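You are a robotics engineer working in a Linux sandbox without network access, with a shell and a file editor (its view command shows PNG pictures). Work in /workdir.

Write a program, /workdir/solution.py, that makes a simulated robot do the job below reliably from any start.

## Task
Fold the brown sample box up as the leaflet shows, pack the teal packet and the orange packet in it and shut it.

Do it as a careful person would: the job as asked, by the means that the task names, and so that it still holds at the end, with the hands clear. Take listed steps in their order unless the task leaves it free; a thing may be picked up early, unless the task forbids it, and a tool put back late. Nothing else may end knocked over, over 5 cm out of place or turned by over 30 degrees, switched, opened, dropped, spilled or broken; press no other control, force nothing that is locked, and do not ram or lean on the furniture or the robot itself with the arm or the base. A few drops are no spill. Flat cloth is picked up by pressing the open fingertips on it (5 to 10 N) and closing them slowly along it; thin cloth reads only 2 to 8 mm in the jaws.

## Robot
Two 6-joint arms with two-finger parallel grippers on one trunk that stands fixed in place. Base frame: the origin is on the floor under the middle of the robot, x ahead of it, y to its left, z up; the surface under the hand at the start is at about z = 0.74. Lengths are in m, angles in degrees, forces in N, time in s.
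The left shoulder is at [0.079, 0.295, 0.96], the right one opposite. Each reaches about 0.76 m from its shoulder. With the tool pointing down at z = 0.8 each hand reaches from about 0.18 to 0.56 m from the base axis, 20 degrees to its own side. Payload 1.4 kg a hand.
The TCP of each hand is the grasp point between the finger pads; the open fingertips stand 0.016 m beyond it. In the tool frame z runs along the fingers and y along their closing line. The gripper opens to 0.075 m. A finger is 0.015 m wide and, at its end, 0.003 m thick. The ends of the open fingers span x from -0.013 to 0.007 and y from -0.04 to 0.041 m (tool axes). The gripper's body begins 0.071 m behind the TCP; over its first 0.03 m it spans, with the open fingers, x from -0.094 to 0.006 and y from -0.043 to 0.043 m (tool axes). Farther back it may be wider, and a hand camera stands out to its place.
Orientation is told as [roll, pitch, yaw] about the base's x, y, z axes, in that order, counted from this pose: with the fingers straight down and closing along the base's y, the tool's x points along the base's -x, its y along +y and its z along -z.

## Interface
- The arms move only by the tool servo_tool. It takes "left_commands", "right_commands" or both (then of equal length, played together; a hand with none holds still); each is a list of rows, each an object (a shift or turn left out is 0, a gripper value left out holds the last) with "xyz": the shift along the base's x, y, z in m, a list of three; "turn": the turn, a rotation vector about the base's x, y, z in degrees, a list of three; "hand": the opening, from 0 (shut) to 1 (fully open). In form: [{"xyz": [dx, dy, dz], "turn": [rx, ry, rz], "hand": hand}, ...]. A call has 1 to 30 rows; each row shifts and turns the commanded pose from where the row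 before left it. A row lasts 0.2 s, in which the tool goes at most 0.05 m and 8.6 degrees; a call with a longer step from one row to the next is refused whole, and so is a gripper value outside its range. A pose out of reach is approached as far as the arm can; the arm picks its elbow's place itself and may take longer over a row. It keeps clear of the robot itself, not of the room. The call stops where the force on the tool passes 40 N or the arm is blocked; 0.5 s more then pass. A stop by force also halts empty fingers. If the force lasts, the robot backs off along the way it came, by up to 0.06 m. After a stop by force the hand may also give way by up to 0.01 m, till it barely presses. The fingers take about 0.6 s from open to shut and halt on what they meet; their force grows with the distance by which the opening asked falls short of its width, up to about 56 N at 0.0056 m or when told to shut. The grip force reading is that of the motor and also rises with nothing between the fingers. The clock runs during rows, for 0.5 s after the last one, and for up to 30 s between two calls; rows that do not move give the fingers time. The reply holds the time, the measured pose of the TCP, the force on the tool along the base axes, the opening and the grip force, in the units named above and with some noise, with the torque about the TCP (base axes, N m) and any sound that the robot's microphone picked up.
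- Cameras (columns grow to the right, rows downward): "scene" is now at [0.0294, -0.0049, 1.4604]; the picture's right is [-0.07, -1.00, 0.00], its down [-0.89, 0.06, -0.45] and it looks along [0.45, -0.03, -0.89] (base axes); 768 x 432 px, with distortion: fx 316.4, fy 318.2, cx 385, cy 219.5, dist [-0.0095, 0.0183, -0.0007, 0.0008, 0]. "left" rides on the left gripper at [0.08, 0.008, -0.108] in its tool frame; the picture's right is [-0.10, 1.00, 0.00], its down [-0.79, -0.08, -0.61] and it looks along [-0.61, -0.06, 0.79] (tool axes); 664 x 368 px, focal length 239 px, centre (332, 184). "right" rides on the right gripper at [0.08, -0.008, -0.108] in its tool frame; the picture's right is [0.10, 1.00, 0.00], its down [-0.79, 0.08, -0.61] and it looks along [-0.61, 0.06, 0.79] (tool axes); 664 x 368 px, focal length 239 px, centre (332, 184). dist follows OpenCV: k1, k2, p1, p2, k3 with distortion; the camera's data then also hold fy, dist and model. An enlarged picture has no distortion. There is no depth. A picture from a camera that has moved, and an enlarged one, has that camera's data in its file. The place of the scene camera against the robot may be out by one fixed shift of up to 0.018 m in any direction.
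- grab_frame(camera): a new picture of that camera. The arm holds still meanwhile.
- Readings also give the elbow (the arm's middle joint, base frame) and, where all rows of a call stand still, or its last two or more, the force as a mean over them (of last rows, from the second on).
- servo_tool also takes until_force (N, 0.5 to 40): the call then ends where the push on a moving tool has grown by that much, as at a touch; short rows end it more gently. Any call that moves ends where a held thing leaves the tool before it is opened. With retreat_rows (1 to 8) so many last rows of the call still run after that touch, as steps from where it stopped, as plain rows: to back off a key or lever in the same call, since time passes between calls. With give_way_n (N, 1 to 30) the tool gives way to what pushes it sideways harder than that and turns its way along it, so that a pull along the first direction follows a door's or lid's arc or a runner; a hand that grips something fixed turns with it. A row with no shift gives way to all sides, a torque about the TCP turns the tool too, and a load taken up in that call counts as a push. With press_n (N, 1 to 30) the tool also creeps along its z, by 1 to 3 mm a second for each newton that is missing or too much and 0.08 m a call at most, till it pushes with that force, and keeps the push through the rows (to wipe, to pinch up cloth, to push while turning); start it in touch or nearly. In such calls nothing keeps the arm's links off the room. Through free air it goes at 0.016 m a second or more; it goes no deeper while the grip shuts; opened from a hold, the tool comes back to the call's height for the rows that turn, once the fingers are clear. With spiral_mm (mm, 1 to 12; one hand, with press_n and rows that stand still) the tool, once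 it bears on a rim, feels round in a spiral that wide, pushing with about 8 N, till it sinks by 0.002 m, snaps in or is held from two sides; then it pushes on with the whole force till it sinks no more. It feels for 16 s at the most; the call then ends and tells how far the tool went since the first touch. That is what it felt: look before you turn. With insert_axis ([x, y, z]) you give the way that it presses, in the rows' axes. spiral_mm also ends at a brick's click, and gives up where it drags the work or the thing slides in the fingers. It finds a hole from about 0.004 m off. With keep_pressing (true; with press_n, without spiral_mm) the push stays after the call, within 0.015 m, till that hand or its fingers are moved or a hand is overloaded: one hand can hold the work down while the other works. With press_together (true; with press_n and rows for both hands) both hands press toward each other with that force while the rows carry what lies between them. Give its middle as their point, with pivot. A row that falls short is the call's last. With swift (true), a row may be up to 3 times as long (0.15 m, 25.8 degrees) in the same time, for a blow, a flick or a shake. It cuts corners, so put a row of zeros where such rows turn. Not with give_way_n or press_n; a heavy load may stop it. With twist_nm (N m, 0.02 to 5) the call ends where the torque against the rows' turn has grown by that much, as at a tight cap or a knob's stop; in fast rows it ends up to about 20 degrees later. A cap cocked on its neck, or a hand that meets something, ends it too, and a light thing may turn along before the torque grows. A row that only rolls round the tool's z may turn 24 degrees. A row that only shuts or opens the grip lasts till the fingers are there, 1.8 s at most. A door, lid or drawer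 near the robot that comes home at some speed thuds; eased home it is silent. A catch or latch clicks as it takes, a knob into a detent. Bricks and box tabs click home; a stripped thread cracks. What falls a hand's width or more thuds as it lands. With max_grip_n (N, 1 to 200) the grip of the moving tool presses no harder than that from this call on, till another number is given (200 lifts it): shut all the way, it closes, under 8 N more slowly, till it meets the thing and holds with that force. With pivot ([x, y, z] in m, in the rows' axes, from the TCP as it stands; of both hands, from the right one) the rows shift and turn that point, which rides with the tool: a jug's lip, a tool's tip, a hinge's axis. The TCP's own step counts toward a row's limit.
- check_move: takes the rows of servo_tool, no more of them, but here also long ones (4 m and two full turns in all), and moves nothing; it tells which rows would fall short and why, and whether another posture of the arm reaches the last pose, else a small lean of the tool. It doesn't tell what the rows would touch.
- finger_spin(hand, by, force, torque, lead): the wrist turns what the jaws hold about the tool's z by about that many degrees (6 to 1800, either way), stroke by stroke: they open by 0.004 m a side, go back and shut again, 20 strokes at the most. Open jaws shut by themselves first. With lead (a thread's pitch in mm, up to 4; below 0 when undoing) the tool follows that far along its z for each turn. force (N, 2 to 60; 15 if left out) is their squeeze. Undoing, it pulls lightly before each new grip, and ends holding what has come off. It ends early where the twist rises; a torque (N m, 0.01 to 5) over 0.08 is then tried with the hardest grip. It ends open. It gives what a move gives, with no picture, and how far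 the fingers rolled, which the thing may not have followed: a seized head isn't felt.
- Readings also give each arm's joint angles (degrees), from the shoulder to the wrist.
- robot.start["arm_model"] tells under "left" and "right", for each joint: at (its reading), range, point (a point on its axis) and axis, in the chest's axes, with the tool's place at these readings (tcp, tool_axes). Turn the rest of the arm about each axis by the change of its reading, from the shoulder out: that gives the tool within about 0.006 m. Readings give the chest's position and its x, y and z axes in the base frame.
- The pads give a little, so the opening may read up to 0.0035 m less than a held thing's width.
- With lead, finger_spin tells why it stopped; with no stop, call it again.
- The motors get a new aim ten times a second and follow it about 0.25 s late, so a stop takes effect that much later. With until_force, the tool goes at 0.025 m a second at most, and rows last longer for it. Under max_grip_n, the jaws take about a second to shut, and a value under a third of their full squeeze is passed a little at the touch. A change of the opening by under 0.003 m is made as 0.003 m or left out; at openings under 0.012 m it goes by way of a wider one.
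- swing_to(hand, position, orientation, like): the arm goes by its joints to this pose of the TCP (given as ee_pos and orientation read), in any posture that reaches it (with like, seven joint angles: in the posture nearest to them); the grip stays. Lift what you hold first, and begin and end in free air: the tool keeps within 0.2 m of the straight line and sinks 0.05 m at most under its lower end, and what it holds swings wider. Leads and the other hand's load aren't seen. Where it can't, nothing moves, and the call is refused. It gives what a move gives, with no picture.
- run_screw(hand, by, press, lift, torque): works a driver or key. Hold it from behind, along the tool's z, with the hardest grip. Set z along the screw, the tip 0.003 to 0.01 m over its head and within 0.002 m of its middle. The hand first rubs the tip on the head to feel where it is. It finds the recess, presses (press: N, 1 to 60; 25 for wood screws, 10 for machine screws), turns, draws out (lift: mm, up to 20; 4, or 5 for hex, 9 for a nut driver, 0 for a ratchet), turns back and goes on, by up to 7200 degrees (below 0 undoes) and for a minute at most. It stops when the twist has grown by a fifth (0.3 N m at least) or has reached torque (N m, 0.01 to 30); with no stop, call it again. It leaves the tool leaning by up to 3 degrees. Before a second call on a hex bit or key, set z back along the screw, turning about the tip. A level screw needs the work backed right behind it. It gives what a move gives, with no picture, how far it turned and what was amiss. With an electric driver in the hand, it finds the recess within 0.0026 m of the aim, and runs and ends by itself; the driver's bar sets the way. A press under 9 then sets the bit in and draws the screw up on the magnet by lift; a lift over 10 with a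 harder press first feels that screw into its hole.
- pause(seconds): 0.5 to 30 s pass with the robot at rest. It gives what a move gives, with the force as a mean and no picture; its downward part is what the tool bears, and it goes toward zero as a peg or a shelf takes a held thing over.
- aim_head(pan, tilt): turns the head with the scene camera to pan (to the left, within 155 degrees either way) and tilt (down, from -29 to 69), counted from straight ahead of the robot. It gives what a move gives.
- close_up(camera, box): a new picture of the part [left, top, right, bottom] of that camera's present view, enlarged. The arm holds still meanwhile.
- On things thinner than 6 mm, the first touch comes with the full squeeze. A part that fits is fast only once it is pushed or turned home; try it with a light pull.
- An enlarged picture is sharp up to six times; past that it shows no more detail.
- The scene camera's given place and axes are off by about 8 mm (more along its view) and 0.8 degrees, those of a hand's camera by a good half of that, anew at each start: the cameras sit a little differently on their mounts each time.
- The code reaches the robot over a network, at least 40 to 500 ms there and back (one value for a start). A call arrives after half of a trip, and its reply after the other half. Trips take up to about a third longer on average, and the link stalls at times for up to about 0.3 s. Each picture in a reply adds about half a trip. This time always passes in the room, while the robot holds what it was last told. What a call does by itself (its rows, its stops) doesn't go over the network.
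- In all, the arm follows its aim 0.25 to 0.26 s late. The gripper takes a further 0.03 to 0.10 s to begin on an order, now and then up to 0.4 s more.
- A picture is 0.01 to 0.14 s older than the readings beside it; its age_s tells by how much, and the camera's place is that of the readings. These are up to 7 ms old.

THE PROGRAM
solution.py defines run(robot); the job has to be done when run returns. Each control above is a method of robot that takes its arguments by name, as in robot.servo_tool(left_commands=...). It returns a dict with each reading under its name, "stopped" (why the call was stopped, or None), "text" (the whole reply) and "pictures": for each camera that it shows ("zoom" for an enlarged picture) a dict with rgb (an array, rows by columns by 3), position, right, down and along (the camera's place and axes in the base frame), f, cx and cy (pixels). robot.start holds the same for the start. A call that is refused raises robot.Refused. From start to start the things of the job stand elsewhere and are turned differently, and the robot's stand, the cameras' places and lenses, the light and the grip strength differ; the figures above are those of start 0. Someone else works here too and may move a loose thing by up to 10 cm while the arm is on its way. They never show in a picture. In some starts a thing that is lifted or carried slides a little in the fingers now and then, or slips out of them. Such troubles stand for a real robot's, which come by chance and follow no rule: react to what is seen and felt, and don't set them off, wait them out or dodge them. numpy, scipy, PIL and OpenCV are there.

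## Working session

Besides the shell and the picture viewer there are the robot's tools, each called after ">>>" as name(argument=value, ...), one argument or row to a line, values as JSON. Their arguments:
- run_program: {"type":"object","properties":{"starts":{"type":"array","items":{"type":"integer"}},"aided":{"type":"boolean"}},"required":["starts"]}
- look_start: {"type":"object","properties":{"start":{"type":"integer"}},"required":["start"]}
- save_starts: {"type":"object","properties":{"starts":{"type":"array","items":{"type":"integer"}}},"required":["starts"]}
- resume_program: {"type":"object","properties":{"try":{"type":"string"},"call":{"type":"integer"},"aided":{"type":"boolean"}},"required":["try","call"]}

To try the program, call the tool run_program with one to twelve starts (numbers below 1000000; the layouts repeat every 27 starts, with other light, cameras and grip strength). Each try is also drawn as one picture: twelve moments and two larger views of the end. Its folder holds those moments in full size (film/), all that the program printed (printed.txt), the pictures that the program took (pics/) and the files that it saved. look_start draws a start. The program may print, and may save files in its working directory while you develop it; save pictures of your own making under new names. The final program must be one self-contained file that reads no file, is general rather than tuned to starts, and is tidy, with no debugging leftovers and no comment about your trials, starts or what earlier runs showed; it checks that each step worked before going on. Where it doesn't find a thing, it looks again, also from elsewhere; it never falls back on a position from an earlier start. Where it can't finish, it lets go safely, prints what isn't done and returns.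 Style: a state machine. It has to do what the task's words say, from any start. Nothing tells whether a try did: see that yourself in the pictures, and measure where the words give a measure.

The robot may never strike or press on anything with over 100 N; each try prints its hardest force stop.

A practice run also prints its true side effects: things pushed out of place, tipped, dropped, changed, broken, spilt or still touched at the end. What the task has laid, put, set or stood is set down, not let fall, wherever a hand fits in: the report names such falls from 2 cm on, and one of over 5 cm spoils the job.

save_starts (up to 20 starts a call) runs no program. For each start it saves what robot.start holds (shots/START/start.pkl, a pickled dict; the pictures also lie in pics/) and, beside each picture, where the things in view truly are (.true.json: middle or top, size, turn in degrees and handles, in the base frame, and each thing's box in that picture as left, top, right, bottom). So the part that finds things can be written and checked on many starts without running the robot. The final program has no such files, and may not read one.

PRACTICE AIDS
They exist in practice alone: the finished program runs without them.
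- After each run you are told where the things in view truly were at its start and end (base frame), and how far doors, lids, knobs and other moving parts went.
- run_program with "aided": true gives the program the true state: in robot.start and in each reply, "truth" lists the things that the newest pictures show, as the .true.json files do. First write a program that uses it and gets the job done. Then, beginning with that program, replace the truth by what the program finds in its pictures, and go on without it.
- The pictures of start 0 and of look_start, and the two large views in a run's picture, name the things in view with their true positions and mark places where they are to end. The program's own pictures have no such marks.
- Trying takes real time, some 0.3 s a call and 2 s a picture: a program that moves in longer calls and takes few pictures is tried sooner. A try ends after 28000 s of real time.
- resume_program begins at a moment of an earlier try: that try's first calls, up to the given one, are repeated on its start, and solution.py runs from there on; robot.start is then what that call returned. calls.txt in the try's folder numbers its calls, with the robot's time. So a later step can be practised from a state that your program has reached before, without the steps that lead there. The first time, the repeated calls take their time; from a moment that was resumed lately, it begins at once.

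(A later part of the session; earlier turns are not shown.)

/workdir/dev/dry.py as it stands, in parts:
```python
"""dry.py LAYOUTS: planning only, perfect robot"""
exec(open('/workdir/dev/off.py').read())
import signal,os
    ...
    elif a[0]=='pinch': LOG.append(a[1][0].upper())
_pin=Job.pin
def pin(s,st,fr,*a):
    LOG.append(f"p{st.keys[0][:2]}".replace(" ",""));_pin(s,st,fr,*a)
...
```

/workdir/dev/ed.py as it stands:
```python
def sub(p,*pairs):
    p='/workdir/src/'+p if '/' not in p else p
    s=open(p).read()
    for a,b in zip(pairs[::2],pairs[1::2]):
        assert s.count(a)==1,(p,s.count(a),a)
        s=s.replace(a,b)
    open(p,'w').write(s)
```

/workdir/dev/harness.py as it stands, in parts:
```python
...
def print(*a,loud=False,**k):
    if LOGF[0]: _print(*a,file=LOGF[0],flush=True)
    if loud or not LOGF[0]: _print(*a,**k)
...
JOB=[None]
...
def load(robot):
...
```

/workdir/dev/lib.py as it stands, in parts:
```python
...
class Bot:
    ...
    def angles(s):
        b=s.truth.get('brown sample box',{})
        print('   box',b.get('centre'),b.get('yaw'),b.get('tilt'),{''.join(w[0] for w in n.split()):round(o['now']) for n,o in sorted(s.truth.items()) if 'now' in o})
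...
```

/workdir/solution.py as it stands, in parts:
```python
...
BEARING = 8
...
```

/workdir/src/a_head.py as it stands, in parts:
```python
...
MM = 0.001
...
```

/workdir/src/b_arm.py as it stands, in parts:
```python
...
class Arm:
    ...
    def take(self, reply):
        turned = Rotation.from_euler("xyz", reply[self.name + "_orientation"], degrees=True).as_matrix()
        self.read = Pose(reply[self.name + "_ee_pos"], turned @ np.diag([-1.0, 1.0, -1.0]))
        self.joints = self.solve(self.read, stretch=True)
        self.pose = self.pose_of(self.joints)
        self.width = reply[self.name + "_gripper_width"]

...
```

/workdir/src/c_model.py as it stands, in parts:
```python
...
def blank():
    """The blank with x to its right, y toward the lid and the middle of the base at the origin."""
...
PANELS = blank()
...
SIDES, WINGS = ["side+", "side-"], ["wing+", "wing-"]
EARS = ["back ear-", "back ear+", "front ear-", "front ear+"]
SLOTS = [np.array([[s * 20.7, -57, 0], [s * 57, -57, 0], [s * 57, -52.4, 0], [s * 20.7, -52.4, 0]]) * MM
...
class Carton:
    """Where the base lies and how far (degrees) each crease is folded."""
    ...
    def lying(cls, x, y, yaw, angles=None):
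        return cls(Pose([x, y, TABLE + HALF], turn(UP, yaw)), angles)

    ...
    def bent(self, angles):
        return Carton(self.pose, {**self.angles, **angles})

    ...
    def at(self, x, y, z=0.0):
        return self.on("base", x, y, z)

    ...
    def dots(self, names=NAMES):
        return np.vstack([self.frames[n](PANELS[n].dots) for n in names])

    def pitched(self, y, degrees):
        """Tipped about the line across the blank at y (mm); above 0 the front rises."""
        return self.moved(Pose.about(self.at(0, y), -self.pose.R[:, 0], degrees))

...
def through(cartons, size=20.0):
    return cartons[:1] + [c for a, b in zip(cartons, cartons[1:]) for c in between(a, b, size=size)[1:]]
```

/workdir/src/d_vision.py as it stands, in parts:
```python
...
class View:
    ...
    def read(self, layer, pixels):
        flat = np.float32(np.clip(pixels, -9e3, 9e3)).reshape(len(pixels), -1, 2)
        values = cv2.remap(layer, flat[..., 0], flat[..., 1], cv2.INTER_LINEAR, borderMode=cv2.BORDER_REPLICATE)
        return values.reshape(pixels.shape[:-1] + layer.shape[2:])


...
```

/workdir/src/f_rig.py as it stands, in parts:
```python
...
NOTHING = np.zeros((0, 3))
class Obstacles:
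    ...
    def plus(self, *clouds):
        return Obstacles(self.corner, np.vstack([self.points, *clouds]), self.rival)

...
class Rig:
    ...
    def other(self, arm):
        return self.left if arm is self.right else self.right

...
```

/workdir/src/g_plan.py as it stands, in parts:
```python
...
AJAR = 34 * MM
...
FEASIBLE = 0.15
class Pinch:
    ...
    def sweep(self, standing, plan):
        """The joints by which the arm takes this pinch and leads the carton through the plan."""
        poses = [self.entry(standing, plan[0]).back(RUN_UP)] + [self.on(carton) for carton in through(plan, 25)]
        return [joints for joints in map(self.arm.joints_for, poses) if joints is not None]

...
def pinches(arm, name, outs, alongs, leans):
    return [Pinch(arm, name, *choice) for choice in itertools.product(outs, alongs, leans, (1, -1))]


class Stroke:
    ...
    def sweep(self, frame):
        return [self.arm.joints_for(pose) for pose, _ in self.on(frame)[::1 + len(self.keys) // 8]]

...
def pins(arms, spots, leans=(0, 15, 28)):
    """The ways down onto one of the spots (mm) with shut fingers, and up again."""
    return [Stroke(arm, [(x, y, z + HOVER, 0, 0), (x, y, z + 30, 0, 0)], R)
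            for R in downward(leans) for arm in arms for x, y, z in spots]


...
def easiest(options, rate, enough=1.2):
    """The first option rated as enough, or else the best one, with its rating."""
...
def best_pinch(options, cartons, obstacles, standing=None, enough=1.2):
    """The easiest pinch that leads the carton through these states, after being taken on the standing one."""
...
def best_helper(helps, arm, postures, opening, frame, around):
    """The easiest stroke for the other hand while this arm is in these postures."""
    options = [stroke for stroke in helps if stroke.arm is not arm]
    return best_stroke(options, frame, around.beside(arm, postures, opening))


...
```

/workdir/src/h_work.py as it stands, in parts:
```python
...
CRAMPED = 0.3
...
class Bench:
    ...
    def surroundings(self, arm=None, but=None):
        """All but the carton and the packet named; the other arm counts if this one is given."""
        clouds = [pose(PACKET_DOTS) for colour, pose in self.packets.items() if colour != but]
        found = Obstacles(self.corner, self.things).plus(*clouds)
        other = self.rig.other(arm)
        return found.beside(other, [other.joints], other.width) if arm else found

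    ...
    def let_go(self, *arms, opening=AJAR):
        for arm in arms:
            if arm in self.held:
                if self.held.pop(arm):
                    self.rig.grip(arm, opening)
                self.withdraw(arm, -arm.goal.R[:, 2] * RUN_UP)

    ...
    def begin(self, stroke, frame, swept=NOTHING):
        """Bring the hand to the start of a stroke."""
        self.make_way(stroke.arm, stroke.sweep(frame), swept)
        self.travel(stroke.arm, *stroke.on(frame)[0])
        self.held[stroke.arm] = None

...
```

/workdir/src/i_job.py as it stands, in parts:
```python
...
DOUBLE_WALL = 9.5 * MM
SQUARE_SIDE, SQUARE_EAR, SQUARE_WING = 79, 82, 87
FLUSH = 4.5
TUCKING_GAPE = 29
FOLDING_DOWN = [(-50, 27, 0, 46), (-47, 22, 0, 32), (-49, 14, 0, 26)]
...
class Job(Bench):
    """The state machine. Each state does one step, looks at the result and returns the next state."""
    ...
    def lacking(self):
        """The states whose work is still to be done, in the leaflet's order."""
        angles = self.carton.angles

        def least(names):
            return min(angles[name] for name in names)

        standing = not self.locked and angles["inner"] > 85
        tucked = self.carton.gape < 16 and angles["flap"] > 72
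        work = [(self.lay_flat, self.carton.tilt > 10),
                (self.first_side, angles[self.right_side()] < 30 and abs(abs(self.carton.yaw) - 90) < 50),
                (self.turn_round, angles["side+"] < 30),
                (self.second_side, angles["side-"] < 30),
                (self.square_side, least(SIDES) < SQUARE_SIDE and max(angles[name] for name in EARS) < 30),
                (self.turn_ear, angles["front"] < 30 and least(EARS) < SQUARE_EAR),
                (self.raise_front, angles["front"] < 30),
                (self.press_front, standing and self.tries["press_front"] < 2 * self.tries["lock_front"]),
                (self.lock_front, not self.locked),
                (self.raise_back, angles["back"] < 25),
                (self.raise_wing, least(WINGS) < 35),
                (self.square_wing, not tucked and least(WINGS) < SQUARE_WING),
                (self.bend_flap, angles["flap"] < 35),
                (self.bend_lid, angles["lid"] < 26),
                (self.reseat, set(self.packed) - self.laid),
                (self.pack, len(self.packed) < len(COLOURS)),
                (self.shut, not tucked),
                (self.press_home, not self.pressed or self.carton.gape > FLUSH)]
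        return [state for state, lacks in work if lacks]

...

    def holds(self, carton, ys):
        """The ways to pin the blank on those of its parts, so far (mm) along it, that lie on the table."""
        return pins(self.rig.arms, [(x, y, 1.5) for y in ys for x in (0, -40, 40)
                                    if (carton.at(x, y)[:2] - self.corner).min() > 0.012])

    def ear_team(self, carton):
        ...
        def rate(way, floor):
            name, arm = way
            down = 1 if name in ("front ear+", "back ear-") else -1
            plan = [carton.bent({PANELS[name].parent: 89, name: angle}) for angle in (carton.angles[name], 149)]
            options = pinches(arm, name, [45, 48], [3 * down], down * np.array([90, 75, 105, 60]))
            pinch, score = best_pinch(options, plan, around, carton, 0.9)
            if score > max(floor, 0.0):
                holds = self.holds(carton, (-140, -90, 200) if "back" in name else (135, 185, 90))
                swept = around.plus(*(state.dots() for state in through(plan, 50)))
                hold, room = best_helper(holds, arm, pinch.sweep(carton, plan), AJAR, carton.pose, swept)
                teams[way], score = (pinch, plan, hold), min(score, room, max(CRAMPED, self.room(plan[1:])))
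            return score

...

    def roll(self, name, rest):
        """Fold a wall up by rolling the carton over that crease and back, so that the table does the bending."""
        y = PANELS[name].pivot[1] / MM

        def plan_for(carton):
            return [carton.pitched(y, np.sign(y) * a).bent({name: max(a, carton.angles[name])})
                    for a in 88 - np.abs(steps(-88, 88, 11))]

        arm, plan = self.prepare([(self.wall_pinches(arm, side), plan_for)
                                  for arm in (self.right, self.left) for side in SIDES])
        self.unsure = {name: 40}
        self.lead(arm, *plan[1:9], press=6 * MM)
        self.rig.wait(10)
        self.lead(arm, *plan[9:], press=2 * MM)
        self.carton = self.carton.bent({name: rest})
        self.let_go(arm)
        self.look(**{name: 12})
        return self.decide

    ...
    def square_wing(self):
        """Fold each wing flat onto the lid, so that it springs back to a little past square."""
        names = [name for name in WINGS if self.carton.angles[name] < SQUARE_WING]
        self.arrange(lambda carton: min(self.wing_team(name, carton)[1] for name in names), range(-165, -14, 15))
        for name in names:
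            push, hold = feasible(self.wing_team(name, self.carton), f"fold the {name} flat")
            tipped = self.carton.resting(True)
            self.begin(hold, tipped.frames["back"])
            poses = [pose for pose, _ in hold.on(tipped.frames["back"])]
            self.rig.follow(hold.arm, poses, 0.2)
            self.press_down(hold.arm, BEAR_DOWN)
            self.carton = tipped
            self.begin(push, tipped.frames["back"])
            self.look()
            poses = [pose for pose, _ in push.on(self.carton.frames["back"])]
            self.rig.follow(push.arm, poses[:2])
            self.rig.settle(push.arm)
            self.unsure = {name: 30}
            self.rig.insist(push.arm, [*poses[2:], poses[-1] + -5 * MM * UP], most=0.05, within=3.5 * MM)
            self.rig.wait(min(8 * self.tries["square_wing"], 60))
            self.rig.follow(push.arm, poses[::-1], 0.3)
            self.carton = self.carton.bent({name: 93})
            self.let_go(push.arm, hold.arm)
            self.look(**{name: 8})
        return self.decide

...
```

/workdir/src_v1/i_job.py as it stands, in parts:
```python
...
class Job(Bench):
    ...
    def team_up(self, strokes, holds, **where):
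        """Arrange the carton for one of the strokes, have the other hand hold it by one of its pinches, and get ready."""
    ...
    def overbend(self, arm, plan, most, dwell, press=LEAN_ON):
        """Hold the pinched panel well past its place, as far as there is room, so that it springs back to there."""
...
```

```bash
cd /workdir && kill -- -$(cat /tmp/bash_jobs.1000/55001e71590f/pid) 2>/dev/null; cat > dev/e10.py <<'EOF'
exec(open('/workdir/dev/off.py').read())
job=pickle.load(open('/workdir/dev/stock/7.pkl','rb'));JOB[0]=job;job.rig.robot=types.SimpleNamespace(n=0,truth={},last=st0)
for k_,v in Job(types.SimpleNamespace(start=st0)).__dict__.items(): job.__dict__.setdefault(k_,v)
for a in job.rig.arms: a.holds=False;a.mishaps=[]
job.things=NOTHING;job.packets={}
around=job.surroundings()
spots=[(x,y,1.5) for y in(-150,-90,135,200) for x in(0,-45,45)]
for name in EARS:
  for arm in job.rig.arms:
    for x,y in((.42,-.16),(.42,-.06),(.38,-.1)):
      out=[]
      for yaw in range(-210,-59,15):
        carton=Carton.lying(x,y,yaw,{'side+':88,'side-':88})
        down = 1 if name in ("front ear+", "back ear-") else -1
        plan = [carton.bent({PANELS[name].parent: 89, name: angle}) for angle in (0, 149)]
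        options = pinches(arm, name, [45, 48], [3 * down], down * np.array([90, 75, 105, 60]))
        pinch, score = best_pinch(options, plan, around, carton, 0.9)
        if score>.3:
            swept = around.plus(*(state.dots() for state in through(plan, 50)))
            hold, room = best_helper(pins([job.rig.other(arm)],spots,(15,30,45)), arm, pinch.sweep(carton, plan), AJAR, carton.pose, swept)
            out.append(f'{yaw}:{score:.1f}/{room:.1f}'+(str(hold.keys[0][:2]).replace(' ','') if hold else ''))
      print(name,arm.name,(x,y),' '.join(out),flush=True)
EOF
time timeout 550 python3 dev/e10.py
```

```text
back ear- left (0.42, -0.16) 
back ear- left (0.42, -0.06) -75:0.7/1.9(45,-150) -60:0.7/1.7(0,-150)
back ear- left (0.38, -0.1) -90:0.7/1.3(0,-150) -75:0.7/2.0(0,-150) -60:0.7/1.3(45,-150)
back ear- right (0.42, -0.16) -210:0.7/2.0(45,-150) -195:1.1/1.5(0,-150) -180:1.1/1.6(-45,-150) -165:1.1/1.3(-45,-150) -150:0.7/1.3(45,-150)
back ear- right (0.42, -0.06) -195:1.0/2.0(45,-150) -180:1.1/1.6(0,-150) -165:1.1/1.3(-45,-150)
back ear- right (0.38, -0.1) -210:0.4/1.5(45,-150) -195:1.1/2.0(45,-150) -180:1.1/1.3(-45,-150) -165:1.1/1.3(-45,-150) -150:0.7/1.4(-45,-150) -135:0.3/1.6(-45,-150)
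back ear+ left (0.42, -0.16) 
back ear+ left (0.42, -0.06) -210:0.7/2.0(-45,200) -195:0.7/2.0(-45,200)
back ear+ left (0.38, -0.1) -210:0.7/2.0(-45,200) -195:0.7/2.0(-45,200)
back ear+ right (0.42, -0.16) -195:1.1/1.9(45,-150) -180:1.1/2.0(0,-150) -165:1.1/1.6(-45,-150) -150:1.1/1.9(-45,-150) -135:1.1/1.6(0,-150) -120:1.1/1.6(-45,-150) -105:0.5/1.5(-45,-150)
back ear+ right (0.42, -0.06) -180:1.1/2.0(0,-150) -165:1.1/1.2(-45,-150) -150:1.1/1.4(0,-150) -135:1.1/1.6(-45,-150) -120:1.1/1.5(-45,-150) -105:1.1/1.5(-45,-150)
back ear+ right (0.38, -0.1) -195:0.4/1.8(45,-150) -180:1.1/2.0(0,-150) -165:1.1/1.3(-45,-150) -150:1.1/1.5(0,-150) -135:1.1/1.3(-45,-150) -120:1.1/2.0(-45,-150) -105:1.1/1.4(-45,-150)
front ear- left (0.42, -0.16) -75:0.7/1.0(45,-150)
front ear- left (0.42, -0.06) -75:1.1/0.5(45,-150) -60:1.1/1.0(45,-150)
front ear- left (0.38, -0.1) -75:0.7/2.0(45,200)
front ear- right (0.42, -0.16) -165:0.7/-1.0 -150:1.1/-1.0 -135:1.1/-1.0 -120:1.1/-1.0 -105:0.7/-1.0
front ear- right (0.42, -0.06) -135:0.7/-1.0 -120:1.1/-1.0 -105:0.7/-1.0 -90:0.3/0.5(-45,135)
front ear- right (0.38, -0.1) -150:0.7/-1.0 -135:1.1/-1.0 -120:0.7/-1.0
front ear+ left (0.42, -0.16) -210:0.7/2.0(0,200)
front ear+ left (0.42, -0.06) -210:1.1/1.9(-45,200) -195:1.1/1.2(45,200)
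front ear+ left (0.38, -0.1) -210:1.1/1.3(-45,200) -195:0.4/2.0(0,200)
front ear+ right (0.42, -0.16) -210:0.8/-1.0 -195:1.1/-0.5(45,200) -180:1.1/-0.6(-45,-150) -165:1.1/1.0(-45,-150) -150:1.1/1.0(-45,-150) -135:1.1/1.0(-45,-150) -120:0.7/0.8(-45,-150)
front ear+ right (0.42, -0.06) -180:1.1/-0.6(-45,-150) -165:1.1/0.8(-45,-150) -150:1.1/1.0(-45,-150) -135:1.1/1.0(-45,-150) -120:1.1/1.0(-45,-150)
front ear+ right (0.38, -0.1) -195:1.1/-1.0 -180:1.1/-0.6(-45,-150) -165:1.1/1.0(-45,-150) -150:1.0/1.0(-45,-150)
real	1m26.062s
user	1m11.554s
sys	0m14.648s
```

```bash
cd /workdir && grep -n "EARS" src/*.py && python3 - <<'EOF'
import sys;sys.path.insert(0,'dev')
from ed import sub
s=open('src/i_job.py').read()
a=s.index('    def holds(self, carton, ys):');b=s.index('    def roll(self, name, rest):')
new='''    def holds(self, carton, ys, leans=(0, 15, 28)):
        """The ways to pin the blank so far (mm) along it, where it lies on the table."""
        return pins(self.rig.arms, [(x, y, 1.5) for y in ys for x in (0, -40, 40)
                                    if (carton.at(x, y)[:2] - self.corner).min() > 0.012], leans)

    def ear_team(self, name, carton):
        """The easiest pinch on an ear, its plan and, if there is room for it, the other hand's way to pin the blank.

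        Either way the plan bears on the far end of the ear's side, which keeps the blank from swinging round.
        """
        down, end = (1 if name in ("front ear+", "back ear-") else -1), (1 if "back" in name else -1)
        upright, around, teams = carton.bent({PANELS[name].parent: 89}), self.surroundings(), {}
        plan = [upright] + [state.pitched(58 * end, -BEARING * end) for state in (upright, upright.bent({name: 149}))]

        def rate(arm, floor):
            options = pinches(arm, name, [45, 48], [3 * down], down * np.array([90, 75, 105, 60]))
            pinch, score = best_pinch(options, plan, around, carton, 0.9)
            if score > max(floor, 0.0):
                swept = around.plus(*(state.dots() for state in through([upright, upright.bent({name: 149})], 50)))
                hold, room = best_helper(self.holds(carton, (-148, 140, 195), (15, 30, 45)),
                                         arm, pinch.sweep(carton, plan), AJAR, carton.pose, swept)
                teams[arm] = pinch, plan, [hold] * (room > FEASIBLE)
                score = min(score, max(CRAMPED, min(room, self.room(plan[1:]))))
            return score

        arm, score = easiest((self.right, self.left), rate, 0.9)
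        return teams.get(arm), score

    def turn_ear(self):
        name = next(name for name in EARS if self.carton.angles[name] < SQUARE_EAR)
        pinch, plan, holds = self.team_up(lambda carton: self.ear_team(name, carton), yaws=range(-210, -44, 15))
        for hold in holds:
            self.begin(hold, self.carton.pose)
            self.pin(hold, self.carton.pose)
        self.overbend(pinch.arm, self.take(pinch, plan), 153, 15, BEARING * MM)
        self.let_go(*self.held)
        return self.decide

'''
s=s[:a]+new+s[b:]
open('src/i_job.py','w').write(s)
sub('i_job.py','FLUSH = 4.5\n','BEARING = 5\nFLUSH = 4.5\n')
sub('c_model.py','["back ear-", "back ear+", "front ear-", "front ear+"]','["front ear-", "back ear+", "front ear+", "back ear-"]')
EOF
sed -i 's/^_pin=Job.pin/_pin=Job.pin/' dev/dry.py
(time STOP=raise_back python3 dev/dry.py $(seq 0 13) > /tmp/dry_a9.txt 2>&1 & STOP=raise_back python3 dev/dry.py $(seq 14 26) > /tmp/dry_b9.txt 2>&1; wait) 2>&1 | tail -3; cat /tmp/dry_a9.txt /tmp/dry_b9.txt | sed 's/ s1:.* sq:[^ ]* ear/ ear/' | cut -c1-260
```

```text
src/c_model.py:63:EARS = ["back ear-", "back ear+", "front ear-", "front ear+"]
src/e_find.py:12:FOLDED_FRONT = {"front": 90, "top": 82, "inner": 98, **dict.fromkeys(SIDES + EARS, 90)}
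src/i_job.py:108:                (self.square_side, least(SIDES) < SQUARE_SIDE and max(angles[name] for name in EARS) < 30),
src/i_job.py:109:                (self.turn_ear, angles["front"] < 30 and least(EARS) < SQUARE_EAR),
src/i_job.py:236:        names = [name for name in EARS if carton.angles[name] < SQUARE_EAR]
real	0m9.174s
user	0m8.640s
sys	0m0.503s
Traceback (most recent call last):
  File "/workdir/dev/dry.py", line 63, in <module>
    for k in sys.argv[1:]: dry(k)
                           ~~~^^^
  File "/workdir/dev/dry.py", line 56, in dry
    LOG.append(' '+AB.get(st.__name__,st.__name__)+':');t=time.time();st=st()
                                                                         ~~^^
  File "/workdir/src/i_job.py", line 245, in turn_ear
    pinch, plan, holds = self.team_up(lambda carton: self.ear_team(name, carton), yaws=range(-210, -44, 15))
                         ~~~~~~~~~~~~^^^^^^^^^^^^^^^^^^^^^^^^^^^^^^^^^^^^^^^^^^^^^^^^^^^^^^^^^^^^^^^^^^^^^^^
  File "/workdir/src/h_work.py", line 312, in team_up
    self.arrange(lambda carton: team(carton)[1], **where)
    ~~~~~~~~~~~~^^^^^^^^^^^^^^^^^^^^^^^^^^^^^^^^^^^^^^^^^
  File "/workdir/src/h_work.py", line 289, in arrange
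    place, score = self.best_place(rate, yaws)
                   ~~~~~~~~~~~~~~~^^^^^^^^^^^^
  File "/workdir/src/h_work.py", line 281, in best_place
    return easiest(places, rating, 0.8)
  File "/workdir/src/g_plan.py", line 118, in easiest
    score = rate(option, top)
  File "/workdir/src/h_work.py", line 274, in rating
    score = min(score, rate(place.moved(Pose.about(place.pose.p, UP, askew))))
                       ~~~~^^^^^^^^^^^^^^^^^^^^^^^^^^^^^^^^^^^^^^^^^^^^^^^^^^
  File "/workdir/src/h_work.py", line 312, in <lambda>
    self.arrange(lambda carton: team(carton)[1], **where)
                                ~~~~^^^^^^^^
  File "/workdir/src/i_job.py", line 245, in <lambda>
    pinch, plan, holds = self.team_up(lambda carton: self.ear_team(name, carton), yaws=range(-210, -44, 15))
                                                     ~~~~~~~~~~~~~^^^^^^^^^^^^^^
  File "/workdir/src/i_job.py", line 240, in ear_team
    arm, score = easiest((self.right, self.left), rate, 0.9)
                 ~~~~~~~^^^^^^^^^^^^^^^^^^^^^^^^^^^^^^^^^^^^
  File "/workdir/src/g_plan.py", line 118, in easiest
    score = rate(option, top)
  File "/workdir/src/i_job.py", line 236, in rate
    teams[arm] = pinch, plan, [hold] * (room > FEASIBLE)
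                              ~~~~~~~^~~~~~~~~~~~~~~~~~~
TypeError: can't multiply sequence by non-int of type 'numpy.bool'
Traceback (most recent call last):
  File "/workdir/dev/dry.py", line 63, in <module>
    for k in sys.argv[1:]: dry(k)
                           ~~~^^^
  File "/workdir/dev/dry.py", line 56, in dry
    LOG.append(' '+AB.get(st.__name__,st.__name__)+':');t=time.time();st=st()
                                                                         ~~^^
  File "/workdir/src/i_job.py", line 245, in turn_ear
    pinch, plan, holds = self.team_up(lambda carton: self.ear_team(name, carton), yaws=range(-210, -44, 15))
                         ~~~~~~~~~~~~^^^^^^^^^^^^^^^^^^^^^^^^^^^^^^^^^^^^^^^^^^^^^^^^^^^^^^^^^^^^^^^^^^^^^^^
  File "/workdir/src/h_work.py", line 312, in team_up
    self.arrange(lambda carton: team(carton)[1], **where)
    ~~~~~~~~~~~~^^^^^^^^^^^^^^^^^^^^^^^^^^^^^^^^^^^^^^^^^
  File "/workdir/src/h_work.py", line 289, in arrange
    place, score = self.best_place(rate, yaws)
                   ~~~~~~~~~~~~~~~^^^^^^^^^^^^
  File "/workdir/src/h_work.py", line 281, in best_place
    return easiest(places, rating, 0.8)
  File "/workdir/src/g_plan.py", line 118, in easiest
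    score = rate(option, top)
  File "/workdir/src/h_work.py", line 274, in rating
    score = min(score, rate(place.moved(Pose.about(place.pose.p, UP, askew))))
                       ~~~~^^^^^^^^^^^^^^^^^^^^^^^^^^^^^^^^^^^^^^^^^^^^^^^^^^
  File "/workdir/src/h_work.py", line 312, in <lambda>
    self.arrange(lambda carton: team(carton)[1], **where)
                                ~~~~^^^^^^^^
  File "/workdir/src/i_job.py", line 245, in <lambda>
    pinch, plan, holds = self.team_up(lambda carton: self.ear_team(name, carton), yaws=range(-210, -44, 15))
                                                     ~~~~~~~~~~~~~^^^^^^^^^^^^^^
  File "/workdir/src/i_job.py", line 240, in ear_team
    arm, score = easiest((self.right, self.left), rate, 0.9)
                 ~~~~~~~^^^^^^^^^^^^^^^^^^^^^^^^^^^^^^^^^^^^
  File "/workdir/src/g_plan.py", line 118, in easiest
    score = rate(option, top)
  File "/workdir/src/i_job.py", line 236, in rate
    teams[arm] = pinch, plan, [hold] * (room > FEASIBLE)
                              ~~~~~~~^~~~~~~~~~~~~~~~~~~
TypeError: can't multiply sequence by non-int of type 'numpy.bool'
```

```bash
cd /workdir && python3 - <<'EOF'
import sys;sys.path.insert(0,'dev')
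from ed import sub
sub('i_job.py','[hold] * (room > FEASIBLE)','hold if room > FEASIBLE else None',
'''        pinch, plan, holds = self.team_up(lambda carton: self.ear_team(name, carton), yaws=range(-210, -44, 15))
        for hold in holds:
''','''        pinch, plan, hold = self.team_up(lambda carton: self.ear_team(name, carton), yaws=range(-210, -44, 15))
        if hold:
''')
EOF
(time STOP=raise_back timeout 560 python3 dev/dry.py $(seq 0 13) > /tmp/dry_a9.txt 2>&1 & STOP=raise_back timeout 560 python3 dev/dry.py $(seq 14 26) > /tmp/dry_b9.txt 2>&1; wait) 2>&1 | tail -3; cat /tmp/dry_a9.txt /tmp/dry_b9.txt | sed 's/ s1:.* sq:[^ ]* ear/ ear/' | cut -c1-260
```

```text
real	9m20.017s
user	9m6.023s
sys	0m8.653s
0 [ 0.21 -0.18]  ear:>(38,-10,-75)Rp(40,195)L[53s] ear:>(38,-10,-105)Rp(-40,-148)R ear:>(42,-10,-135)Rp(-40,-148)R ear:>(42,-10,-165)Rp(-40,-148)R fr:>(42,-6,-150)RR lock:>(42,-6,-135)Rp(40,95) | 126s carries 7
1 [ 0.16 -0.23]  ear:p(40,195)L ear:>(38,-11,-105)Rp(-40,-148)R ear:>(42,-11,-135)Rp(-40,-148)R ear:>(42,-11,-165)Rp(-40,-148)R fr:>(42,-15,-165)RR lock:>(42,-15,150)Rp(40,95)[30s] | 74s carries 5
2 [ 0.31 -0.33]  ear:>(42,-17,-105)RR[41s] ear:>(46,-17,-120)Rp(0,-148)R ear:>(42,-17,-135)Rp(-40,-148)R ear:>(42,-21,-180)Rp(-40,-148)R fr:>(42,-25,-180)RR lock:>(38,-21,165)Rp(0,95) | 76s carries 6
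3 [ 0.26 -0.28]  ear:>(38,-16,-75)Rp(40,195)L[47s] ear:>(42,-12,-105)Rp(-40,-148)R ear:>(42,-12,-135)Rp(-40,-148)R ear:>(42,-12,-165)Rp(-40,-148)R fr:>(42,-16,-165)RR lock:>(42,-16,165)Rp(0,95) | 94s carries 7
4 [ 0.21 -0.28]  ear:>(38,-16,-75)Rp(40,195)L[68s] ear:>(38,-16,-120)Rp(-40,-148)R ear:>(42,-16,-135)Rp(-40,-148)R ear:>(42,-16,-165)Rp(-40,-148)R fr:R lock:>(42,-16,165)Rp(0,95)[28s] | 129s carries 8
14 [ 0.26 -0.28]  ear:>(38,-16,-75)Rp(40,195)L[53s] ear:>(42,-12,-105)Rp(-40,-148)R ear:>(42,-12,-135)Rp(-40,-148)R ear:>(42,-12,-165)Rp(-40,-148)R fr:R lock:>(42,-12,165)Rp(40,135)[26s] | 102s carries 6
15 [ 0.21 -0.28]  ear:>(38,-16,-75)Rp(40,195)L[40s] ear:>(38,-16,-120)Rp(-40,-148)R ear:>(42,-16,-135)Rp(-40,-148)R ear:>(42,-20,-180)Rp(-40,-148)R fr:R lock:>(42,-20,150)Rp(40,95) | 79s carries 6
16 [ 0.26 -0.28]  ear:>(38,-16,-75)Rp(40,195)L[52s] ear:>(42,-12,-105)Rp(-40,-148)R ear:>(42,-12,-135)Rp(-40,-148)R ear:>(42,-12,-165)Rp(-40,-148)R fr:R lock:>(42,-12,-135)Rp(-40,175)[30s] | 106s carries 5
17 [ 0.21 -0.28]  ear:>(38,-16,-75)Rp(40,195)L[64s] ear:>(38,-16,-120)Rp(-40,-148)R ear:>(42,-16,-135)Rp(-40,-148)R ear:>(42,-16,-165)Rp(-40,-148)R fr:R lock:>(42,-16,165)Rp(0,95) | 108s carries 6
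18 [ 0.31 -0.28]  ear:>(38,-16,-75)Rp(40,195)L ear:>(38,-16,-150)Rp(-40,-148)R ear:p(-40,-148)R ear:p(-40,-148)R fr:>(38,-16,-165)RR lock:>(38,-16,165)Rp(-40,95)[26s] | 60s carries 5
19 [ 0.16 -0.23]  ear:p(40,195)L ear:>(38,-11,-105)Rp(-40,-148)R ear:>(42,-11,-135)Rp(-40,-148)R ear:>(42,-11,-165)Rp(-40,-148)R fr:>(42,-15,-165)RR lock:>(42,-15,150)Rp(40,95)[38s] | 83s carries 6
```

```bash
cd /workdir && python3 - <<'EOF'
import sys;sys.path.insert(0,'dev')
from ed import sub
sub('c_model.py','["front ear-", "back ear+", "front ear+", "back ear-"]','["front ear-", "back ear-", "front ear+", "back ear+"]')
sub('i_job.py','(-148, 140, 195), (15, 30, 45)','(-148, 195), (20, 40)')
EOF
(time STOP=raise_front timeout 560 python3 dev/dry.py $(seq 0 13) > /tmp/dry_a9.txt 2>&1 & STOP=raise_front timeout 560 python3 dev/dry.py $(seq 14 26) > /tmp/dry_b9.txt 2>&1; wait) 2>&1 | tail -3; cat /tmp/dry_a9.txt /tmp/dry_b9.txt | sed 's/ s1:.* sq:[^ ]* ear/ ear/' | cut -c1-260
```

```text
real	9m20.018s
user	9m5.067s
sys	0m8.835s
0 [ 0.21 -0.18]  ear:>(38,-10,-75)Rp(40,195)L[35s] ear:p(0,-148)L ear:>(46,-6,-120)Rp(-40,-148)R[55s] ear:p(0,-148)R | 96s carries 3
1 [ 0.16 -0.23]  ear:>(38,-3,165)Lp(40,195)L ear:p(-40,-148)R ear:p(0,195)L ear:p(0,195)L | 33s carries 2
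2 [ 0.31 -0.33]  ear:>(42,-21,-120)RR[30s] ear:>(42,-21,-180)Rp(0,-148)R ear:>(38,-25,-150)Rp(-40,-148)R ear:p(-40,-148)R | 57s carries 3
3 [ 0.26 -0.28]  ear:>(38,-16,-75)Rp(40,195)L[32s] ear:>(38,-16,-165)Rp(-40,-148)R ear:p(-40,-148)R ear:p(0,-148)R | 43s carries 3
4 [ 0.21 -0.28]  ear:>(38,-16,-75)Rp(40,195)L[47s] ear:>(38,-16,-165)Rp(-40,-148)R ear:p(-40,-148)R ear:p(0,-148)R | 60s carries 5
5 [ 0.26 -0.28]  ear:>(38,-16,-75)Rp(40,195)L[34s] ear:>(38,-16,-165)Rp(-40,-148)R ear:p(-40,-148)R ear:p(0,-148)R | 46s carries 3
6 [ 0.26 -0.18]  ear:>(42,2,165)Lp(40,195)L[34s] ear:>(42,-2,-180)Rp(0,-148)R ear:p(-40,-148)R ear:>(42,-2,-165)Rp(0,-148)R | 46s carries 3
7 [ 0.26 -0.28]  ear:>(38,-16,-75)Rp(40,195)L[27s] ear:>(38,-16,-165)Rp(-40,-148)R ear:p(-40,-148)R ear:p(0,-148)R | 40s carries 2
8 [ 0.16 -0.18]  ear:>(38,-10,-75)Rp(40,195)L ear:p(0,-148)L ear:>(42,-10,-150)Rp(-40,-148)R[44s] ear:p(40,-148)R | 66s carries 2
9 [ 0.21 -0.23]  ear:p(40,-148)L ear:p(0,-148)L ear:>(38,-15,-150)Rp(-40,-148)R[60s] ear:p(0,-148)R | 68s carries 3
14 [ 0.26 -0.28]  ear:>(38,-16,-75)Rp(40,195)L[36s] ear:>(38,-16,-165)Rp(-40,-148)R ear:p(-40,-148)R ear:p(0,-148)R | 51s carries 3
15 [ 0.21 -0.28]  ear:>(38,-16,-75)Rp(40,195)L[31s] ear:>(38,-20,165)Rp(0,-148)R ear:>(46,-16,-135)Rp(-40,-148)R ear:p(40,-148)R | 65s carries 4
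16 [ 0.26 -0.28]  ear:>(38,-16,-75)Rp(40,195)L[36s] ear:>(38,-16,-165)Rp(-40,-148)R ear:p(-40,-148)R ear:p(0,-148)R | 48s carries 3
17 [ 0.21 -0.28]  ear:>(38,-16,-75)Rp(40,195)L[48s] ear:p(0,-148)L ear:>(38,-8,150)Rp(-40,-148)R[62s] ear:p(0,-148)R | 117s carries 4
18 [ 0.31 -0.28]  ear:>(38,-16,-75)Rp(0,195)L ear:>(38,-16,-165)Rp(-40,-148)R ear:p(-40,-148)R ear:p(0,-148)R | 26s carries 3
19 [ 0.16 -0.23]  ear:>(38,-3,165)Lp(40,195)L ear:p(-40,-148)R ear:p(0,195)L ear:p(0,195)L | 30s carries 2
20 [ 0.31 -0.28]  ear:>(38,-16,-75)Rp(40,195)L ear:>(38,-16,-165)Rp(-40,-148)R ear:p(-40,-148)R ear:p(0,-148)R | 28s carries 2
21 [ 0.26 -0.18]  ear:>(38,-10,-75)Rp(40,195)L[31s] ear:>(38,-10,-165)Rp(-40,-148)R ear:p(-40,-148)R ear:p(0,-148)R | 47s carries 4
22 [ 0.21 -0.18]  ear:>(38,-10,-75)Rp(40,195)L[33s] ear:p(0,-148)L ear:>(46,-6,-120)Rp(-40,-148)R[56s] ear:p(0,-148)R | 96s carries 4
```

```bash
cd /workdir && sed -n 1,110p src/e_find.py; ls runs | cut -d_ -f1 | sort -u | tail -30 | tr '\n' ' '; grep -h "look.* w[+-]=" runs/0[89]*/log.txt runs/10*/log.txt | grep "err" | grep -o "w[+-]=[0-9]*/[0-9]*" | sed 's/w.=//' | awk -F/ '$2>70{print $2, $1-$2}' | sort -n | awk '{a[$1]=a[$1]" "$2} END{for(k in a) print k":"a[k]}' | sort -n
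```

```text
# ---------------------------------------------------------------- finding things

CELL = 4 * MM
MAP_X, MAP_Y = np.arange(0.0, 1.1, CELL), np.arange(-0.6, 0.7, CELL)
MAP = np.dstack([*np.meshgrid(MAP_X, MAP_Y, indexing="ij"), np.full((len(MAP_X), len(MAP_Y)), TABLE)])
PACKET = np.array([48, 75, 18]) * MM
PACKET_CORNERS = np.array(list(itertools.product((-0.5, 0.5), repeat=3))) * PACKET
PACKET_DOTS = np.array(list(itertools.product(*(steps(-h, h, 10 * MM) for h in PACKET / 2))))
COLOURS = ("teal", "orange")
FOLDED_FRONT = {"front": 90, "top": 82, "inner": 98, **dict.fromkeys(SIDES + EARS, 90)}
FRONT_SHAPES = [FOLDED_FRONT] + [{"front": front, "top": bend, "inner": bend}
                                 for front in range(4, 105, 4) for bend in range(0, 63 if front < 75 else 25, 4)]


def from_above(view, layer):
    """A layer of the view drawn on the map of the table's plane, and where the view shows that plane."""
    pixels = view.project(MAP.reshape(-1, 3))[0].reshape(*MAP.shape[:2], 2)
    return view.read(layer, pixels), view.shows(pixels) & (view.read(view.screen, pixels) > 5)


def brown_places(carton, view, turns, reach=2.0):
    """For each of these turns of the carton, how well and where within reach it covers the brown of the view best."""
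    card, shown = from_above(view, view.card)
    margin, found = 90, []
    padded = cv2.copyMakeBorder(np.float32((card - 0.5) * shown), *[margin] * 4, cv2.BORDER_CONSTANT)
    near = np.linalg.norm((MAP - carton.pose.p)[..., :2], axis=2) < reach
    for angle in turns:
        turned = carton.moved(Pose.about(carton.pose.p, UP, angle))
        shape = np.zeros((2 * margin + 1,) * 2, np.float32)
        for name in NAMES:
            shadow = view.onto(view.project(turned.corners([name]))[0], TABLE) - carton.pose.p
            cv2.fillPoly(shape, [np.int32(np.round(shadow[:, 1::-1] / CELL + margin))], 1.0)
        match = cv2.matchTemplate(padded, 2 * shape - cv2.dilate(shape, np.ones((11, 11))), cv2.TM_CCORR)
        cell = np.unravel_index(np.where(near, match, -np.inf).argmax(), match.shape)
        found.append((match[cell], turned.moved(Pose((MAP[cell] - carton.pose.p) * [1, 1, 0]))))
    return [place for _, place in sorted(found, key=lambda pair: -pair[0])]


def brown_guesses(carton, view):
    """Where in the whole view the carton may lie, one guess for each way round."""
    places = brown_places(carton, view, range(0, 360, 4))
    return [places[0], next(place for place in places if place.pose.apart(places[0].pose)[1] > 90)]


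def scanned(carton, views, name, doubt):
    """The carton with this crease, or for the inner wall the whole front, in the shape that the views bear out best."""
    def rate(shape):
        match, count = agreement(carton.bent(shape), views, slack=2.5)
        return (match - CHANCE) * count - min(0.7 * ((shape[name] - carton.angles[name]) / doubt[name]) ** 2, 3.0)

    shapes = FRONT_SHAPES if name == "inner" else [{name: angle} for angle in range(-29, 132, 3)]
    return carton.bent(max(shapes, key=rate))


def measured(expected, views, doubt):
    """The best fit of a carton that is expected so; the first view is that of the scene camera."""
    doubt = {"shift": (0.015, 0.015, 0), "turn": (0, 0, 6), "drift": 1.0, **doubt}
    creases = [name for name in HINGES if doubt.get(name, 0) > 4]

    def fit_from(guess):
        fit = Fit(Fit(guess, views[:1], doubt, (14, 9, 6, 4)).carton, views, doubt, (10, 7, 4, 3))
        guess = Carton(fit.carton.pose, expected.angles)
        for name in creases:
            guess = scanned(guess, views, name, doubt)
        return Fit(guess, views, {**doubt, **dict.fromkeys(creases, 4)}, (7, 5, 3, 2, 1.5, 1.5))

    def better(fit, guess):
        return max(fit, fit_from(guess), key=lambda fit: fit.evidence)

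    best = fit_from(expected)
    brown = brown_places(best.carton, views[0], range(-60, 61, 4), 0.14)[0]
    if np.dot(brown.pose.apart(best.carton.pose), [100, 0.1]) > 1:
        best = better(best, brown)
    if np.dot(expected.pose.apart(best.carton.pose), [100, 0.1]) > 3:
        best = better(best, Carton(best.carton.pose, expected.angles))
    return best


def table_corner(view, carton):
    """The x of the table's front edge and the y of its right edge, from where its light top ends."""
    light = from_above(view, view.tint[..., 0])[0]
    middle = carton.at(0, 0)

    def edge(strip, places, low, high):
        rise = np.percentile(strip[4:] - strip[:-4], 60, axis=1)
        rise = np.where((places[2:-2] > low) & (places[2:-2] < high), np.maximum(rise, 0), 0)
        near = np.abs(np.arange(len(rise)) - rise.argmax()) < 5
        return np.average(places[2:-2][near], weights=rise[near] ** 2 + 1e-9)

    right = edge(light[(MAP_X > 0.32) & (MAP_X < 0.5)].T, MAP_Y, middle[1] - 0.45, middle[1])
    front = edge(light[:, (MAP_Y > right) & (MAP_Y < 0.3)], MAP_X, 0.1, middle[0])
    return front, right


def other_things(view, corner, known):
    """Points on all that stands on the table besides the known bodies, taken as half as tall as it looks long."""
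    tint, shown = from_above(view, view.tint)
    light = np.uint8(np.clip(tint[..., 0] * 45, 0, 255))
    odd = np.abs(np.float32(light) - cv2.medianBlur(light, 31)) > 0.33 * 45
    odd |= np.linalg.norm(tint[..., 1:], axis=2) > 0.3
    covered = np.zeros(odd.shape, np.uint8)
    for body in known:
        flat = view.onto(view.project(body)[0], TABLE)
        cv2.fillConvexPoly(covered, cv2.convexHull(np.int32((flat - MAP[0, 0])[:, 1::-1] / CELL)), 1)
    odd &= shown & (cv2.dilate(covered, np.ones((9, 9))) == 0)
    odd &= (MAP[..., 0] > corner[0] + 0.03) & (MAP[..., 1] > corner[1] + 0.02)
    odd = cv2.morphologyEx(np.uint8(odd), cv2.MORPH_CLOSE, np.ones((9, 9)))
    points = [np.zeros((0, 3))]
077 078 079 080 081 082 083 084 085 086 087 088 089 090 091 092 093 094 095 096 097 098 099 100 101 102 103 104 105 106 79: 0
82: -55 1
96: 6 6
97: 4 4 4 4 4 4 4 4 4 4 4 4 4 4 4 4 4 4 4 6 6 6 6 6 6 6 6 6 6 6 6 6 6 6 6 6 6 6 6 6 6 6 6 6 6 6 6 6 6 6 6 6 6 6 6 6 6 6 6 6 6 6 6 6 6 6 6 6 6 7 7 7 7 7 7 7 7 7 7 7 7 7 7 7 7 7 7 7 7 7 7 7 7 7 7 7 7 7 7
98: 5 5 5 5 5 5 5 5 5 5 5 5 5 5 5 5 5 5 5 5 5 5 5 5 5 5 5 5 5 5 5 5 5 5 5 5 5 5 5 5 5 5 5 5 5 5 5 5 5 5 5 5 5 5 5 5 5 5 5 5 5 5 5 5 5 5 5 5 5 5 5 5 5 5 5 5 5 5 5 5 5 6 6 6 6 6 6 6 6 6 6 6 6 6 6 6 6 6 7 7 7 7
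99: -4 -4 -4 -4 -4 -4 -4 -4 -4 -4 -4 -4 -4 -4 -4 -4 -4 -4 -4 -4 -4 -4 -4 -4 -4 -4 -4 -4 -4 -4 -4 -4 -4 -4 -4 -4 -4 -4 -4 -4 -4 -4 -4 0 0 1 4 4 4 4 4 4 4 4 4 4 4 4 4 4 4 4 4 4 4 4 4 4 4 4 4 4 4 4 4 4 4 4 4 4 4 4 4 4 4 4 4 4 4 4 4 4 4 4 4 4 4 4 4 4 4 4 4 4 4 4 4 4 4 4 4 4 4 4 4 4 4 4 4 4 4 4 4 4 4 4 4 4 4 4 4 4 4 4 4 4 4 4 4 4 4 4 5 5 5 5 5 5 5 5 5 5 5 5 5 5 5 5 5 5 5 5 5 5 5 5 5 5 5 5 5 5 5 5 5 5 5 5 5 5 5 5 5 5 5 5 5 5 5 5 5 5 5 5 5 5 5 5 5 5 5 5 5 5 5 5 5 5 5 5 5 5 5 5 5 5 5 5 5 5 5 5 5 5 5 5 5 5 5 5 5 5 5 5 5 5 5 5 5 5 5 5 5 5 5 5 5 5 5 5 5 5
100: 0 0 1 1 2 4 4 4 4 4 4 4 4 4 4 4 4 4 4 4 4 4 4 4 4 4 4 4 4 4 4 4 4 4 4 4 4 4 4 4 4 4 4 4 4 4 4 4 4 4 4 4 4 4 4 4 4 4 4 4 4 4 4 5 5 5 5 5 5 5 5 5 5 5 5 5 5 5 5 5 5 5 5 5
101: -80 -80 -80 -80 -80 0 0 0 0 0 1 4 4 4 4 5 5 5 5 5 5 5 5 5 5 5 5 5 5 5
102: -81 0 0 0 0 1 1 1 1
103: -1 -1 -1 -18 -18 -28 -28 -5 -5 -5 -5 -5 -5 -5 -82 -82 0 0 0 0 0 0 0 0 0 0 0 0 0 0 0 0 0 0 0 0 0 0 0 0 0 0 0 0 0 0 0 0 0 0 0 0 0 0 1 1 1 1 1 1 1 1 1 1 1 1 1 1 1 1 1 1 1 1 1 1 1 1 1 1 1 1 1 1 1 1 1 1 2 2 2 2 2 2 2 2 3 3 3 5 5 5 5 5 5 5 5 5 5 5 5
104: -1 -1 -1 -1 -2 0 0 0 0 0 0 4 4 4 4 4 4 4 4
```

```bash
cd /workdir && python3 - <<'EOF'
import glob,re,collections
rows=[]
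for f in sorted(glob.glob('runs/*/log.txt')):
    run=f.split('/')[1]
    if int(run[:3])<55: continue
    st=None;after=False
    for l in open(f):
        if l.startswith('==='): st=l.split()[4];after=False
        elif st=='square_wing':
            if ' held ' in l: after=True
            elif after and ' look ' in l and ' err ' in l:
                after=False
                ms=re.findall(r'w([+-])=(-?\d+)/(-?\d+)',l)
                rows.append((run,[(s,int(a),int(b)) for s,a,b in ms]))
c=collections.defaultdict(list)
for run,ms in rows:
    for s,a,b in ms:
        if a>60 and (len(ms)==1 or b>70): c[b].append((a-b))
for k in sorted(c): print(k,sorted(c[k]))
print([ (r,m) for r,m in rows if any(70<b<93 for s,a,b in m) or len(m)==1 and m[0][2]<93])
EOF
ls runs/103_start129 runs/104_start129 runs/105_start129 | head -30; cat runs/099_start129/printed.txt
```

```text
56 [37]
59 [2]
60 [1, 1]
61 [0]
65 [0, 1]
66 [0, 0, 1, 1, 1]
96 [6]
98 [0]
99 [0, 0, 0, 1, 5]
100 [0, 0, 0, 0, 1, 1, 1, 2, 4, 5]
101 [0, 0, 0, 0, 0, 1, 1, 4, 4]
102 [-1, 0, 0, 0, 0, 1, 1, 1, 1, 1, 1, 2]
103 [-1, -1, -1, -1, -1, -1, -1, -1, -1, -1, 0, 0, 0, 0, 0, 0, 0, 0, 0, 0, 0, 0, 0, 0, 0, 0, 0, 0, 0, 0, 0, 0, 0, 0, 0, 0, 0, 0, 0, 0, 0, 0, 0, 0, 0, 0, 0, 0, 0, 0, 0, 0, 0, 0, 0, 0, 0, 0, 0, 0, 0, 0, 1, 1, 1, 1, 1, 1, 1, 1, 1, 1, 1, 1, 1, 1, 1, 1, 1, 1, 1, 1, 1, 1, 1, 1, 1, 1, 1, 1, 1, 1, 1, 1, 1, 1, 1, 1, 1, 1, 1, 1, 1, 1, 1, 1, 1, 2, 2, 2, 2, 2, 2, 2, 2, 3, 3, 3, 3]
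104 [-2, -1, -1, -1, -1, -1, -1, -1, -1, 0, 0, 0, 0, 0, 0, 0, 0, 0, 0, 0, 1, 1, 4]
[('072_start5', [('+', 93, 56)]), ('072_start7', [('+', 66, 66)]), ('072_start7', [('+', 67, 66)]), ('072_start7', [('+', 66, 66)]), ('072_start7', [('+', 67, 66)]), ('072_start7', [('+', 67, 66)]), ('073_start1', [('-', 61, 59)]), ('073_start11', [('-', 59, 58)]), ('074_start33', [('-', 58, 57)]), ('074_start37', [('-', 58, 56)]), ('074_start38', [('-', 56, 56)]), ('076_start17', [('-', 66, 65)]), ('076_start18', [('-', 61, 61)]), ('076_start21', [('+', 65, 65)]), ('082_start12', [('+', 45, 46)]), ('082_start23', [('-', 61, 60)]), ('083_start29', [('+', 27, 82), ('-', 63, 57)]), ('083_start29', [('-', 57, 56)]), ('089_start45', [('-', 59, 59)]), ('089_start56', [('-', 59, 57)]), ('094_start61', [('-', 61, 60)]), ('094_start67', [('-', 56, 57)]), ('095_start84', [('-', 45, 45)])]
runs/103_start129:
calls.txt
film
film.png
pics
printed.txt
solution.py

runs/104_start129:
calls.txt
film
film.png
pics
printed.txt
solution.py

runs/105_start129:
calls.txt
film
film.png
pics
printed.txt
solution.py
shut: the lid has not come down far enough
square_wing: there is no way to fold the wing- flat
square_wing: there is no way to fold the wing- flat
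square_wing: there is no way to fold the wing- flat
square_wing: there is no way to fold the wing- flat
square_wing: there is no way to fold the wing- flat
square_wing: there is no way to fold the wing- flat
square_wing: there is no way to fold the wing- flat
square_wing: there is no way to fold the wing- flat
square_wing: there is no way to fold the wing- flat
square_wing: there is no way to fold the wing- flat
Not done: square wing, shut, press home
```

```bash
cd /workdir && python3 - <<'EOF'
import sys;sys.path.insert(0,'dev')
from ed import sub
sub('i_job.py','SQUARE_SIDE, SQUARE_EAR, SQUARE_WING = 79, 82, 87','SQUARE_SIDE, SQUARE_EAR, SQUARE_WING = 79, 82, 95',
'(self.square_wing, not tucked and least(WINGS) < SQUARE_WING),','(self.square_wing, angles["lid"] < 26 and least(WINGS) < SQUARE_WING - self.tries["square_wing"]),',
'self.carton = self.carton.bent({name: 93})','self.carton = self.carton.bent({name: 90})')
EOF
python3 dev/build.py stop=raise_front maxt=6
```

```text
(no output)
```

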